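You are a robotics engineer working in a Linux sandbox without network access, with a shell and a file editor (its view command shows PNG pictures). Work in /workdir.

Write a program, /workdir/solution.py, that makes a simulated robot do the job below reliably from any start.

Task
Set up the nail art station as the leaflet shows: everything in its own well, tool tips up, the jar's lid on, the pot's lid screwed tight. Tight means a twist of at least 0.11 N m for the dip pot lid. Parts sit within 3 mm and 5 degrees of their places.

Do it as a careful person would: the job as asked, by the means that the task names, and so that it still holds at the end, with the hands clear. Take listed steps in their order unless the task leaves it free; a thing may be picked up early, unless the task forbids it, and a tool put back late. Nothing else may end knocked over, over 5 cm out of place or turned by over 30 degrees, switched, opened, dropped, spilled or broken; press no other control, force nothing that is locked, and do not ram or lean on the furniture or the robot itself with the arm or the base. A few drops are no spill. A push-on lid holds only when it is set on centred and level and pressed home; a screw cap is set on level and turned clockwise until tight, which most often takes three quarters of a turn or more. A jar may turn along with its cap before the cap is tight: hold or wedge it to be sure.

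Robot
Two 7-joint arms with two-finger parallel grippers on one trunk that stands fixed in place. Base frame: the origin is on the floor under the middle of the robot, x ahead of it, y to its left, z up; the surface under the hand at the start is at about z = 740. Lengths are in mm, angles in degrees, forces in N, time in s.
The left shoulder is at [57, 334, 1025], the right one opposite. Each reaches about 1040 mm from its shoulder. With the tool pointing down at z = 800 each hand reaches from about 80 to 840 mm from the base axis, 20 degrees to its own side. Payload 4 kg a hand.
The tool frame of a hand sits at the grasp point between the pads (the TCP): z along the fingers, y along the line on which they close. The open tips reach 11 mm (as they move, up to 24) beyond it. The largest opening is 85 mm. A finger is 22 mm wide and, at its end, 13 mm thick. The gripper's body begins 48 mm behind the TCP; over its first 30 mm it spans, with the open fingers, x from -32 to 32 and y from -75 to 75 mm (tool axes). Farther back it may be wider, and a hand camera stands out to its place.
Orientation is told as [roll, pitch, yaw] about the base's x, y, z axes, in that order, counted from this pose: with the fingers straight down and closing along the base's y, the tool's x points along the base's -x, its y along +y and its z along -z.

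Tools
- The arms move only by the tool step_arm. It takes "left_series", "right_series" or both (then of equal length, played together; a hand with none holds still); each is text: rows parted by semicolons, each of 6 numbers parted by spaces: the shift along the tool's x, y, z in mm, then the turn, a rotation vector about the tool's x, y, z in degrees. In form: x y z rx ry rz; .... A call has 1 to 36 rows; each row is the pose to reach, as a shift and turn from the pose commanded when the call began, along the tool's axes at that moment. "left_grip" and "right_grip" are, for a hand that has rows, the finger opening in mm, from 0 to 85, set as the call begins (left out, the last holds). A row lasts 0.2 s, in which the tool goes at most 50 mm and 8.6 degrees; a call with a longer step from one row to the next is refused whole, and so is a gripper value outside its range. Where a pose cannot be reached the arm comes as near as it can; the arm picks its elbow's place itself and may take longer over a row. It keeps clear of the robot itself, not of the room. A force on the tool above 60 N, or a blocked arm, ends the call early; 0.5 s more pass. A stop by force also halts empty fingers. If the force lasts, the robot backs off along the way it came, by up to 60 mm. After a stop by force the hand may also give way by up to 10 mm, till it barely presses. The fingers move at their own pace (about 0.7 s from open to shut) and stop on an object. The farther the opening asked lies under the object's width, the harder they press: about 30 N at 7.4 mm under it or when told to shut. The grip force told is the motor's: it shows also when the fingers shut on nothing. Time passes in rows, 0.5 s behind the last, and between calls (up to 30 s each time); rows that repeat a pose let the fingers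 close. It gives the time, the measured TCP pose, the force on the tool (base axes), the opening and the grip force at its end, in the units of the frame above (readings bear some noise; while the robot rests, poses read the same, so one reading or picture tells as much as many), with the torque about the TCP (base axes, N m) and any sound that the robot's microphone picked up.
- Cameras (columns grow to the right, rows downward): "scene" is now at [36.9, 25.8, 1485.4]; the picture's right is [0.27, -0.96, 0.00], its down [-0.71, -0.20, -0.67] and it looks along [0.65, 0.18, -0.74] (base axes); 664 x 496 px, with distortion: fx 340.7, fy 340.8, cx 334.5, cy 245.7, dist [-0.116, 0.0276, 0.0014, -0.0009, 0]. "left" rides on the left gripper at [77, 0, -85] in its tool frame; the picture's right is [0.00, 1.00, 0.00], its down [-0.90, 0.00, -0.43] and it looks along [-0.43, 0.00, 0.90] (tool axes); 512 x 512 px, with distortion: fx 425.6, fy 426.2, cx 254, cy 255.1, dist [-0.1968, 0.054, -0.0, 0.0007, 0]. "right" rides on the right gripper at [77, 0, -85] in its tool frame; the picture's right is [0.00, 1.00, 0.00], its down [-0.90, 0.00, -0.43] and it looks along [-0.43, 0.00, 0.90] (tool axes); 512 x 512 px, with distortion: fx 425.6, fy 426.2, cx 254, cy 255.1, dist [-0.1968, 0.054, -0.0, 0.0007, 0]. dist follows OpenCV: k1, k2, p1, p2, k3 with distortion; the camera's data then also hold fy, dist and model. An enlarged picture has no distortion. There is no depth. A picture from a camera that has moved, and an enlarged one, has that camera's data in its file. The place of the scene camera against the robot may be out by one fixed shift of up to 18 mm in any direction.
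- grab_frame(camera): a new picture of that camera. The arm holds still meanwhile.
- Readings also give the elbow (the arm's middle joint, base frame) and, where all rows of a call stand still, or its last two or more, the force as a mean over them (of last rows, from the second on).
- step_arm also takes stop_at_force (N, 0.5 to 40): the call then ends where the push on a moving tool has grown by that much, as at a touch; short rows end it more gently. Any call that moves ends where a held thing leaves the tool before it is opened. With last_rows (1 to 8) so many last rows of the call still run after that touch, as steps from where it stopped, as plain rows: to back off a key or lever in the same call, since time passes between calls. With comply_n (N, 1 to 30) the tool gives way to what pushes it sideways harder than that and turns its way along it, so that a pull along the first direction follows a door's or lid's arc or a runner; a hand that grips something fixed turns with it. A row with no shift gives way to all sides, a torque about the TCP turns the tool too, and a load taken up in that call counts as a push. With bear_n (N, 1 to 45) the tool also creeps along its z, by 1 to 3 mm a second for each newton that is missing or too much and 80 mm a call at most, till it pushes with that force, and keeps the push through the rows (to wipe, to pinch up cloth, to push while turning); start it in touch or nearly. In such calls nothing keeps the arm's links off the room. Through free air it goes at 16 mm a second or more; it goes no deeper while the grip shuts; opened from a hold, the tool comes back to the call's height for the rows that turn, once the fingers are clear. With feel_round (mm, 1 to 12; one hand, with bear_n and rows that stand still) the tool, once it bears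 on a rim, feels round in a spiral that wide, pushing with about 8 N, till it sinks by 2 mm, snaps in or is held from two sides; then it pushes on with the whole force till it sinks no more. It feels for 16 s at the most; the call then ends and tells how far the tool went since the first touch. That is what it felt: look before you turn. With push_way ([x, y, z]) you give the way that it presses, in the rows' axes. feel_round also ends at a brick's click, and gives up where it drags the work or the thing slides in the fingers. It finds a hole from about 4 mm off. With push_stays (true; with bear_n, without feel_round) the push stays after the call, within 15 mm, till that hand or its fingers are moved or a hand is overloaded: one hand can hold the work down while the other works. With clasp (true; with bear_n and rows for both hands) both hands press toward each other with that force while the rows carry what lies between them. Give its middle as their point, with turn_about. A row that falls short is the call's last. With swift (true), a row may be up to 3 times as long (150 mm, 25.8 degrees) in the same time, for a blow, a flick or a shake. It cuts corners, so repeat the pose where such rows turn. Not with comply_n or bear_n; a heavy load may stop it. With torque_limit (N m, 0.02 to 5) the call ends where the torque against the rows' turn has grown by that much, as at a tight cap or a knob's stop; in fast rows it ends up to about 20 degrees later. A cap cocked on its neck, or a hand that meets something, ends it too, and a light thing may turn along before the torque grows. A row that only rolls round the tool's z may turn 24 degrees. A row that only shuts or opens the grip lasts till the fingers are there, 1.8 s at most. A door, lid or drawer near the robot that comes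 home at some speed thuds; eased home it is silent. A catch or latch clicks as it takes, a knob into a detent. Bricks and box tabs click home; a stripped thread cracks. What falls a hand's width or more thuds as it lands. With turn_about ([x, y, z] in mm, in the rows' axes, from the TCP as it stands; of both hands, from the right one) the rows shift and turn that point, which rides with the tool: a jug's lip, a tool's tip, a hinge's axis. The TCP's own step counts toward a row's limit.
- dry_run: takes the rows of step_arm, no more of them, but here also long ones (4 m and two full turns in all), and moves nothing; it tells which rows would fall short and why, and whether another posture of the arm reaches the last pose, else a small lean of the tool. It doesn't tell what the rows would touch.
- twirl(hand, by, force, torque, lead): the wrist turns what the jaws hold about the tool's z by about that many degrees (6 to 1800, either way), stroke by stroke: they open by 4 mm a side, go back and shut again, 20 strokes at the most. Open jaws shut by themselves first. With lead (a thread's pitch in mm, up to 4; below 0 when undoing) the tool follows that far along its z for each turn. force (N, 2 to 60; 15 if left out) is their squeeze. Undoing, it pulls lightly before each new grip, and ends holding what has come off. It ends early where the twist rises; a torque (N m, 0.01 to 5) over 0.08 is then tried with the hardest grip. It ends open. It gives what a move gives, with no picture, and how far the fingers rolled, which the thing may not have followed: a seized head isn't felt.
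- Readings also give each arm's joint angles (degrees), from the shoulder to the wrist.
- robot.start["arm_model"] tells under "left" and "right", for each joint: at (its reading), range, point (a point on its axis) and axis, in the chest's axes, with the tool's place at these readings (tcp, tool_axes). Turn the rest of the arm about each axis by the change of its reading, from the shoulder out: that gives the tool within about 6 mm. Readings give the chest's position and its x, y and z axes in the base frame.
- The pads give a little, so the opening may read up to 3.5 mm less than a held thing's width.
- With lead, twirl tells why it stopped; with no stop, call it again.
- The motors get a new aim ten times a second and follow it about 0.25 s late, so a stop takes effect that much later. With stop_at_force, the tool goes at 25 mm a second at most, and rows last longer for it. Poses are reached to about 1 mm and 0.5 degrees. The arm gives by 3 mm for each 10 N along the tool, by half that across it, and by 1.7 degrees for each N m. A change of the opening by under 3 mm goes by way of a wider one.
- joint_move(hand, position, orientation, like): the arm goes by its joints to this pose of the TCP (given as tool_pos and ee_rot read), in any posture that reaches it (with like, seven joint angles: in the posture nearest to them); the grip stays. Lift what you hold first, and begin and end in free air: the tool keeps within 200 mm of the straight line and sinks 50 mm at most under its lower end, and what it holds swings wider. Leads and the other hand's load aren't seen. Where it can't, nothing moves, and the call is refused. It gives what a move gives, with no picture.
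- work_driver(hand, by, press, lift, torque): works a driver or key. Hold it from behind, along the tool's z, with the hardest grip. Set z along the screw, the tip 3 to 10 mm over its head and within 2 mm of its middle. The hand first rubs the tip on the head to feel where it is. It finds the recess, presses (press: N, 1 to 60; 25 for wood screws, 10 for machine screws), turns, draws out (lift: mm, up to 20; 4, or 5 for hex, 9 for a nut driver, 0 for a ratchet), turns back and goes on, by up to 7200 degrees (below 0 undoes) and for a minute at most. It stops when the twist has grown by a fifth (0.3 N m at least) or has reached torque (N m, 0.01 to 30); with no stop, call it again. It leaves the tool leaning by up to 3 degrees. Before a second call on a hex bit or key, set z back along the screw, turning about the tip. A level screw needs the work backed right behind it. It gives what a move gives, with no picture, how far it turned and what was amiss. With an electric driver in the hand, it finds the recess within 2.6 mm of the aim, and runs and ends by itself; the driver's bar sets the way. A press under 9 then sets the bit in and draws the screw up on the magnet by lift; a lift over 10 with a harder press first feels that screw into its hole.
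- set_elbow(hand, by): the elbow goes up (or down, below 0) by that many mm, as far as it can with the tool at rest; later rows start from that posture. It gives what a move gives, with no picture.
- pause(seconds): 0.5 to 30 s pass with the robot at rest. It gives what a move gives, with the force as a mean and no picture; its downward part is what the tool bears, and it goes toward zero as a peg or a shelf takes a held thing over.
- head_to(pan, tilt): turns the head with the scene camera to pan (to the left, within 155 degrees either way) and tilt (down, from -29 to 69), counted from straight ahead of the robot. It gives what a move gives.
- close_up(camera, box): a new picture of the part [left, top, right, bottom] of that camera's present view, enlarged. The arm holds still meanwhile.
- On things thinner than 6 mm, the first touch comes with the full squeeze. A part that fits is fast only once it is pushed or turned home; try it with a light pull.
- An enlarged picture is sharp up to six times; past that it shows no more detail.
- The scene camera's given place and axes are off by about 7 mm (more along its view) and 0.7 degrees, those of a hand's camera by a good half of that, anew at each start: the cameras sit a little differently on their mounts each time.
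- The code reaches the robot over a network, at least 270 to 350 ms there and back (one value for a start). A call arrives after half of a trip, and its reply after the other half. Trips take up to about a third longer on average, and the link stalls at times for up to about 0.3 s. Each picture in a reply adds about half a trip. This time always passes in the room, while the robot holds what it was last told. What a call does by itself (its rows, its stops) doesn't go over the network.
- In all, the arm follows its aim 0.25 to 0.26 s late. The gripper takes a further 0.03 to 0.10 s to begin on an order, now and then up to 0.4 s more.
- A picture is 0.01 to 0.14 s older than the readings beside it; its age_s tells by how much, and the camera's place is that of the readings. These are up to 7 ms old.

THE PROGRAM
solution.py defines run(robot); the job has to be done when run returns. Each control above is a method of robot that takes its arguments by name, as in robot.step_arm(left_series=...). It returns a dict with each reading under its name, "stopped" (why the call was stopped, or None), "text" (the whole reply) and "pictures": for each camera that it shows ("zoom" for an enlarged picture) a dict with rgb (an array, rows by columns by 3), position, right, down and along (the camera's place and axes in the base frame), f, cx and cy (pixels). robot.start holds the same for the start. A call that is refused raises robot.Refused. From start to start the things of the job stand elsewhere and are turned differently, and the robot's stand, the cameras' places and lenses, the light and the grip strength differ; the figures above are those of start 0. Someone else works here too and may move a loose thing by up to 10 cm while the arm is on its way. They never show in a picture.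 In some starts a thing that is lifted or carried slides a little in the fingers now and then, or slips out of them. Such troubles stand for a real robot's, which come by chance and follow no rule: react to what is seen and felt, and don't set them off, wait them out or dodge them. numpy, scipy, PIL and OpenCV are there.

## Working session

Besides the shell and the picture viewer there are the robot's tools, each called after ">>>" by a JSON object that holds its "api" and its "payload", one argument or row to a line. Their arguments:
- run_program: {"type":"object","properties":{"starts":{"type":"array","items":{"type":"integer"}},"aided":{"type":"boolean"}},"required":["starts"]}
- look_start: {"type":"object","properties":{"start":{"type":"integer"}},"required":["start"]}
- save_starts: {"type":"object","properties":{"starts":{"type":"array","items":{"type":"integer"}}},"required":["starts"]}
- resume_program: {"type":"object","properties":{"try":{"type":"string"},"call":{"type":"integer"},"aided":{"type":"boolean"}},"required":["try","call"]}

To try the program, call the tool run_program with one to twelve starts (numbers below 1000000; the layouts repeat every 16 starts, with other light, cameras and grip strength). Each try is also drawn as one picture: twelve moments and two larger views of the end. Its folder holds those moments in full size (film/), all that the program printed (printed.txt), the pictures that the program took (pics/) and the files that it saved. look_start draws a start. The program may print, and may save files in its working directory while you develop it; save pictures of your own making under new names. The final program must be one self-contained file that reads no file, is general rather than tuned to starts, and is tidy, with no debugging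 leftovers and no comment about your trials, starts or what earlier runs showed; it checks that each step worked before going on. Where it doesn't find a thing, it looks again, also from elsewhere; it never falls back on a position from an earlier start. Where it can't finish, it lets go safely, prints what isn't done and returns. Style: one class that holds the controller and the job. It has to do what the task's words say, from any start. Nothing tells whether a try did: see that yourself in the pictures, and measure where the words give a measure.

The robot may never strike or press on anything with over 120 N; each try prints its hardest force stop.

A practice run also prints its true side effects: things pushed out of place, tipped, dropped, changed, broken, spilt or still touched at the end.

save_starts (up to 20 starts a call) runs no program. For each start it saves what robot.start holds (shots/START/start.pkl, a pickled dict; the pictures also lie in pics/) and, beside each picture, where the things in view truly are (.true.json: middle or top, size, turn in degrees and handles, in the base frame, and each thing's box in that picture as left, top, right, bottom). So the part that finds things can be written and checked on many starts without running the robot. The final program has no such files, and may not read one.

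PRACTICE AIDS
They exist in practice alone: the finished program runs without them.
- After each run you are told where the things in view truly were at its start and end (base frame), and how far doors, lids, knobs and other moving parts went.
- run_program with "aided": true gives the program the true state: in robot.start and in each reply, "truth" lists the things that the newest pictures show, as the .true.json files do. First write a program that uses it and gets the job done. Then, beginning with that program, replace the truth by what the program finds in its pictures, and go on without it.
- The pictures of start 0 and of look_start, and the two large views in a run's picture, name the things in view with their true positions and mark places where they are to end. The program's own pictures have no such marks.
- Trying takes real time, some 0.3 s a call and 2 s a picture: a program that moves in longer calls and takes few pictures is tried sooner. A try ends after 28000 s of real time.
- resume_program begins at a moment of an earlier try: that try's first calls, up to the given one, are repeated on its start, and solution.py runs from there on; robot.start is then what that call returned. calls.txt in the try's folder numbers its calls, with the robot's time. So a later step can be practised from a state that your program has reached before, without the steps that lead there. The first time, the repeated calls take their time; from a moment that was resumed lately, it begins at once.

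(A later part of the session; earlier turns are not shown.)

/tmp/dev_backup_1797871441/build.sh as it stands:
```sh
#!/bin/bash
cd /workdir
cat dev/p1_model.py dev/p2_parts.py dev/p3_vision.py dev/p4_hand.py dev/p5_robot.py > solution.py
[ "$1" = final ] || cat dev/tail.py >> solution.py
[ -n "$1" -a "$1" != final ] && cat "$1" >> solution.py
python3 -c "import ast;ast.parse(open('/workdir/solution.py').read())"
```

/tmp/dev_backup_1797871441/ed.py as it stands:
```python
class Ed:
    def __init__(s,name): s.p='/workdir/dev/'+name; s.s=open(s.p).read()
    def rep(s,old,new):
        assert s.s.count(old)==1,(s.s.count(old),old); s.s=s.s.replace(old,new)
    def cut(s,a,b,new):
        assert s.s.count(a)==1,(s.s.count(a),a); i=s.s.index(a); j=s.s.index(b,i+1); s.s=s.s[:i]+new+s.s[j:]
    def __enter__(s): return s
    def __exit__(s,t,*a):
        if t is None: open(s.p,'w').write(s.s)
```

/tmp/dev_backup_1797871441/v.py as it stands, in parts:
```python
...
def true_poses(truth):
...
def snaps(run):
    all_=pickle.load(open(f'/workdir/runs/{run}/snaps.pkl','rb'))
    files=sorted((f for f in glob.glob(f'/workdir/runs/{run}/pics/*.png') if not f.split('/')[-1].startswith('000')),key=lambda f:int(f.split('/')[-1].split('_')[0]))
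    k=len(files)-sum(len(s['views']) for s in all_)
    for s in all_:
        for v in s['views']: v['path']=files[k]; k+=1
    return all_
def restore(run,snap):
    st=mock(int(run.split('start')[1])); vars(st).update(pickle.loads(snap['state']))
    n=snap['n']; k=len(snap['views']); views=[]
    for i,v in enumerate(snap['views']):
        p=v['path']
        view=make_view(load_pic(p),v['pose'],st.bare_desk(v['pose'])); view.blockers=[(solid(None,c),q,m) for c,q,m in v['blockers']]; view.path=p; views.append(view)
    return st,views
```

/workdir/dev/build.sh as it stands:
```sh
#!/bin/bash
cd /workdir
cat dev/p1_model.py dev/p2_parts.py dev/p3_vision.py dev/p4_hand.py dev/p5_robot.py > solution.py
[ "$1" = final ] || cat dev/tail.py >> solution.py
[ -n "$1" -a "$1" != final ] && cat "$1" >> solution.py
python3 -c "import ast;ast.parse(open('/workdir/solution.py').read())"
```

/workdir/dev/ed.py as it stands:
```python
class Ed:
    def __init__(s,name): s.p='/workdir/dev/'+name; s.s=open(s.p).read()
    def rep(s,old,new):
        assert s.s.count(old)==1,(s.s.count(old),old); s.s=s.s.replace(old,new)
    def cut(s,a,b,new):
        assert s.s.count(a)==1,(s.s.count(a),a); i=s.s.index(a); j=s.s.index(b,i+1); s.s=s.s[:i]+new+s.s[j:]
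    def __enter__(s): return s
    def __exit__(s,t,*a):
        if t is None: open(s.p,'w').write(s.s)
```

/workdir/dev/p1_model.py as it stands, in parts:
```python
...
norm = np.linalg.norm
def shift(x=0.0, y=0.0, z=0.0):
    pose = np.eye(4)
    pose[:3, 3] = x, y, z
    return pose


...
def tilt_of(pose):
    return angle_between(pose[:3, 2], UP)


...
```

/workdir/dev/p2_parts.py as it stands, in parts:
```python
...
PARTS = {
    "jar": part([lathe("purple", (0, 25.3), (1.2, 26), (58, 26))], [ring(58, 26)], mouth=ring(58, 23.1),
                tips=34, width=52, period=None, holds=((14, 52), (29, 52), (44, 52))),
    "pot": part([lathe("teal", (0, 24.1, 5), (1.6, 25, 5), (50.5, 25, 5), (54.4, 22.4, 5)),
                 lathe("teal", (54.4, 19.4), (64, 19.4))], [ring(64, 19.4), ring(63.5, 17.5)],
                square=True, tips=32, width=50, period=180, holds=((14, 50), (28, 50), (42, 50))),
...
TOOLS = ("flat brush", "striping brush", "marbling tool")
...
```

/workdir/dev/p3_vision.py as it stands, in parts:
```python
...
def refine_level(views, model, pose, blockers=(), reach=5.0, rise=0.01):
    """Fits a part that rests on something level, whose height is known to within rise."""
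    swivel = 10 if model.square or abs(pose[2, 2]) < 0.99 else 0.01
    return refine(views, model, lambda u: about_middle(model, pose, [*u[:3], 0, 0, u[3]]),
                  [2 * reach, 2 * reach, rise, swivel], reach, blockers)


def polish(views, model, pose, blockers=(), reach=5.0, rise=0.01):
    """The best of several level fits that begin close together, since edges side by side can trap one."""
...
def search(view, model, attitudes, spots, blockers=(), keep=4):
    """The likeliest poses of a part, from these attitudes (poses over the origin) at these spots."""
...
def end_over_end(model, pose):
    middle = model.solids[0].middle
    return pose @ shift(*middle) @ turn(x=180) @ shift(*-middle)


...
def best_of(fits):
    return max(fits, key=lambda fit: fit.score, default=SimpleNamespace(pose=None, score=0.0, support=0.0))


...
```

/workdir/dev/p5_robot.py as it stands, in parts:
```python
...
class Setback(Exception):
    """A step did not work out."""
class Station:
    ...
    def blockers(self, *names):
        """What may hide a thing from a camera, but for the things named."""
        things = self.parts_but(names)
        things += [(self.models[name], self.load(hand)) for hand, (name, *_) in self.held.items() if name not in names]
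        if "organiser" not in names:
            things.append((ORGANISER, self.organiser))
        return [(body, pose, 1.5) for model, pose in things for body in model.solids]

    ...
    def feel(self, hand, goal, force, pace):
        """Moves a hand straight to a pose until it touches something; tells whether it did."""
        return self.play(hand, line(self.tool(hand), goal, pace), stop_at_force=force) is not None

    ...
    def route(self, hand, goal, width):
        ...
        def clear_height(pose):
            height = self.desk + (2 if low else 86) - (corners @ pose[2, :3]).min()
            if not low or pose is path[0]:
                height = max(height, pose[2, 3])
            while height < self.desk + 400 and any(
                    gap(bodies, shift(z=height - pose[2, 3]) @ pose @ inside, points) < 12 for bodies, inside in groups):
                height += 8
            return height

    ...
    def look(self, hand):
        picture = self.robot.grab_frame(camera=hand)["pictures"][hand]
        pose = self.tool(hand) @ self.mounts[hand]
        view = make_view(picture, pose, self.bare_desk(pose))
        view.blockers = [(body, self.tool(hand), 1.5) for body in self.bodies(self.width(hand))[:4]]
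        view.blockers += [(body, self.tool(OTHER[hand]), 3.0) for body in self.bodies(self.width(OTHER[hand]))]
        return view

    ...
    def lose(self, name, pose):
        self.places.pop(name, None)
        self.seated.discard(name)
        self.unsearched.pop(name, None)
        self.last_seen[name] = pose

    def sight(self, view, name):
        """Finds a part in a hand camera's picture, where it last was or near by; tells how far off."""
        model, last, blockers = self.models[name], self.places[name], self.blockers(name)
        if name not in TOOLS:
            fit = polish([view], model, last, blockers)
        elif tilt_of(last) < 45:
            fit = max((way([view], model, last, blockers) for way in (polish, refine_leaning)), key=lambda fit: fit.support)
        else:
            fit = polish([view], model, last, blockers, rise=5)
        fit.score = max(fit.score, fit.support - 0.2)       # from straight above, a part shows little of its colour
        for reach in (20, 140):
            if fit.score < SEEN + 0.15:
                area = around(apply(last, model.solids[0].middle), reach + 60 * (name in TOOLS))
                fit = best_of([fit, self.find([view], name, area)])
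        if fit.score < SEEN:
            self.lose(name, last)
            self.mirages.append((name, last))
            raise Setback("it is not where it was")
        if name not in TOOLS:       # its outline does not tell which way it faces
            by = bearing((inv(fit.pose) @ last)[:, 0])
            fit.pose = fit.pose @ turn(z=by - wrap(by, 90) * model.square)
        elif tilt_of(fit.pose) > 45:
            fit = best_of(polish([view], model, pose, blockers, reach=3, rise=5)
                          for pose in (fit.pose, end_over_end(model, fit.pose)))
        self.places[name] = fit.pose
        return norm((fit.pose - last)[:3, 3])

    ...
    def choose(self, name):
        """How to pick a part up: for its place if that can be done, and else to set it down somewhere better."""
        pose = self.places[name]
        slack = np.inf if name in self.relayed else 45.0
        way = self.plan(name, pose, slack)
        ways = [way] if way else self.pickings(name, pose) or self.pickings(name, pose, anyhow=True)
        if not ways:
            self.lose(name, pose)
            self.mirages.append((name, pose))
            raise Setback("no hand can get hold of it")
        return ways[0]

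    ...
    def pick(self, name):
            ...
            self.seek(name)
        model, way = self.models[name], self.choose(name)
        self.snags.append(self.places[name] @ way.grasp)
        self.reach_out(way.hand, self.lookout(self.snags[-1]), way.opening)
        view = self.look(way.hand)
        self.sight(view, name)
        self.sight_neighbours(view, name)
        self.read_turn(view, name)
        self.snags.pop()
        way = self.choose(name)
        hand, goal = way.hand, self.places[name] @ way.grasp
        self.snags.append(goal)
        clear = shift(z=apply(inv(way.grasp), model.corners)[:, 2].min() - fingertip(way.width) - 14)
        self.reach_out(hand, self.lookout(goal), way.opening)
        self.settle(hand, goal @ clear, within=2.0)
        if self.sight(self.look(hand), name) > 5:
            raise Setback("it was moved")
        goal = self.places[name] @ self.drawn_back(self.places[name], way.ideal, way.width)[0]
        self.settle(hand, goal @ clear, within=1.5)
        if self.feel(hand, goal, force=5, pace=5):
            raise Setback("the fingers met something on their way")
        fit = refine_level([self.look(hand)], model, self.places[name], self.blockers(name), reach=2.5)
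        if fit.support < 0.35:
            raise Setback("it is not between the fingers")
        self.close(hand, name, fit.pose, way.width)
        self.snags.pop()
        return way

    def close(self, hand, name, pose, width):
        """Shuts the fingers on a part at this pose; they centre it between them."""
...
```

View /tmp/a.png

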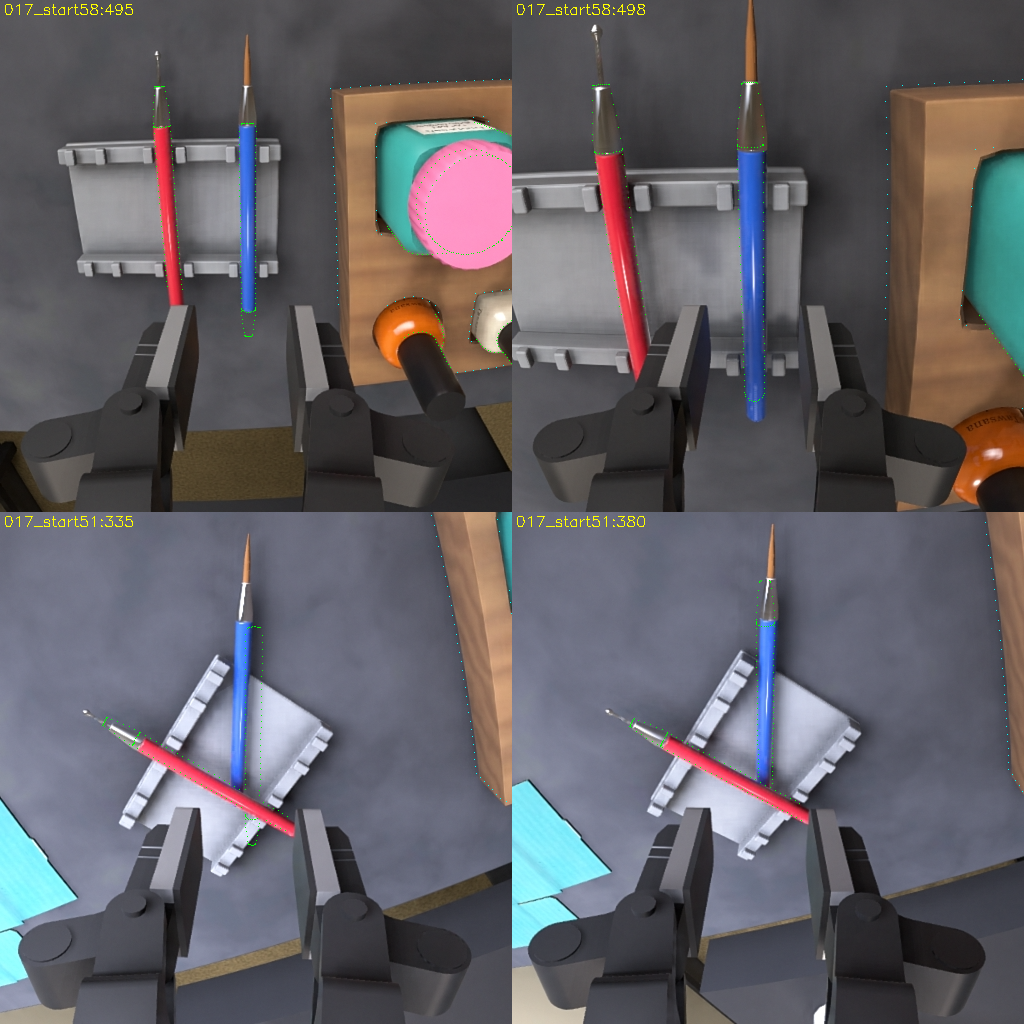

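```bash
cd /workdir/dev && cat > /tmp/e7.py <<'EOF'
exec(open('/workdir/dev/ed.py').read())
with Ed('p5_robot.py') as e:
    e.rep('''            fit = polish([view], model, last, blockers, rise=5)
''','''            fit = best_of(polish([view], model, pose, blockers, rise=0.5) for pose in (last, end_over_end(model, last)))
''')
    e.rep('''        elif tilt_of(fit.pose) > 45:
            fit = best_of(polish([view], model, pose, blockers, reach=3, rise=5)
                          for pose in (fit.pose, end_over_end(model, fit.pose)))
''','')
    e.cut('''        if self.feel(hand, goal, force=5, pace=5):
            raise Setback("the fingers met''','''        self.snags.pop()
        return way''','''        pose = self.places[name]
        self.lose(name, pose)       # if the grip fails, it has to be looked for anew
        if self.feel(hand, goal, force=5, pace=5):
            raise Setback("the fingers met something on their way")
        fit = refine_level([self.look(hand)], model, pose, self.blockers(name), reach=2.5)
        if fit.support < 0.35:
            raise Setback("it is not between the fingers")
        self.close(hand, name, fit.pose, way.width)
''')
    e.rep("                height += 8\n","                height += 4\n")
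EOF
python /tmp/e7.py; grep -n "last_seen\|self.seated" p5_robot.py; cat > t25.py <<'EOF'
exec(open('/workdir/dev/v.py').read())
import re
for run in sys.argv[1:]:
    L=[l for l in open(f'/workdir/runs/{run}/trace.txt') if re.search(r' sight (flat|strip|marb)',l)]
    ns={int(l.split()[0]):[t for t in TOOLS if t in l][0] for l in L}
    out=[]
    for s in snaps(run):
        if s['n'] in ns:
            st,vs=restore(run,s); name=ns[s['n']]; t=s['truth'][name]
            if name not in st.places or t['tilt']<80: continue
            true=true_poses([t])[name]
            for start in (true,end_over_end(PARTS[name],true)):
                st.places[name]=shift(1,-1,0)@start
                try: st.sight(vs[0],name); out.append('%.1f'%norm((st.places[name]-true)[:3,3]))
                except Setback: out.append('lost')
    print(run,*out)
EOF
python t25.py 017_start58 016_start48 016_start62 016_start56 017_start59 016_start37
```

```text
32:        self.last_seen = {}     # the same for parts that have gone missing
35:        self.seated = set()     # the parts that have been put in their places
172:        low = (hand in self.held and {*self.places, *self.seated, name} == set(PARTS)
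286:            if name in self.last_seen:
289:        if name in self.last_seen and (name not in LIDS or LIDS[name][0] in self.places):
296:        self.places = {name: pose for name, pose in self.places.items() if name in self.seated}
299:            fits = {name: self.find(views, name) for name in group if name not in self.seated}
317:        near = self.last_seen.get(name, self.rest if name in TOOLS and self.rest is not None else self.organiser)
319:        if name in self.last_seen and self.search_round(name, near):
439:        self.seated.discard(name)
441:        self.last_seen[name] = pose
470:            if other == name or other in self.seated or norm((pose - self.places[name])[:2, 3]) > 200:
481:        marked = name == "saucer" or name == "pot" and "pot lid" not in self.seated
777:        for name in self.seated & set(self.places):
856:            self.seated.add("pot lid")
891:            self.seated.discard(name)
893:        self.seated.add(name)
910:            shown = name in self.seated and name in self.places and not (name == "jar" and "jar lid" in self.seated)
976:                if name not in self.seated or name in self.places and abs(self.askew(name, self.places[name])) > 2.5]
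983:                     if tries[name] < TRIES and (name not in LIDS or LIDS[name][0] in self.seated)]
986:                self.attempt(self.true_up if ready[0] in self.seated else self.put_away, ready[0])
017_start58 0.3 0.3 0.6 0.6 0.9 0.9 0.5 0.5 0.4 0.4 0.7 0.7 0.1 0.1 0.5 0.5 0.3 0.3 1.2 1.2 1.3 1.3 1.2 1.2
016_start48 1.6 1.6 0.4 0.4 1.1 1.1 0.6 0.6 1.3 1.3 0.5 0.5
016_start62 1.1 1.1 0.8 0.8 0.7 0.7 0.7 0.7 0.9 0.9 1.1 1.1 0.6 0.6 0.4 0.4 1.0 1.0 0.9 0.9 0.5 0.5 1.1 1.1
016_start56 0.2 0.2 0.5 0.5 0.9 0.9 1.1 1.1 1.1 1.1 1.0 1.0 0.4 0.4 0.6 0.6
017_start59 0.7 0.7 0.4 0.4 0.9 0.9 0.5 0.5 0.5 0.5 0.7 0.7
016_start37 0.2 0.2 0.9 0.9 0.5 0.5 0.1 0.1 0.6 0.6 1.0 1.0
```

```bash
cd /workdir/dev && sed -i 's/(2 if low else 86)/(2 if low else 90)/' p5_robot.py && ./build.sh; df -h /workdir | tail -1; du -sh /workdir/runs
```

```text
/dev/vda        252G  3.8G   78G   5% /
2.3G	/workdir/runs
```

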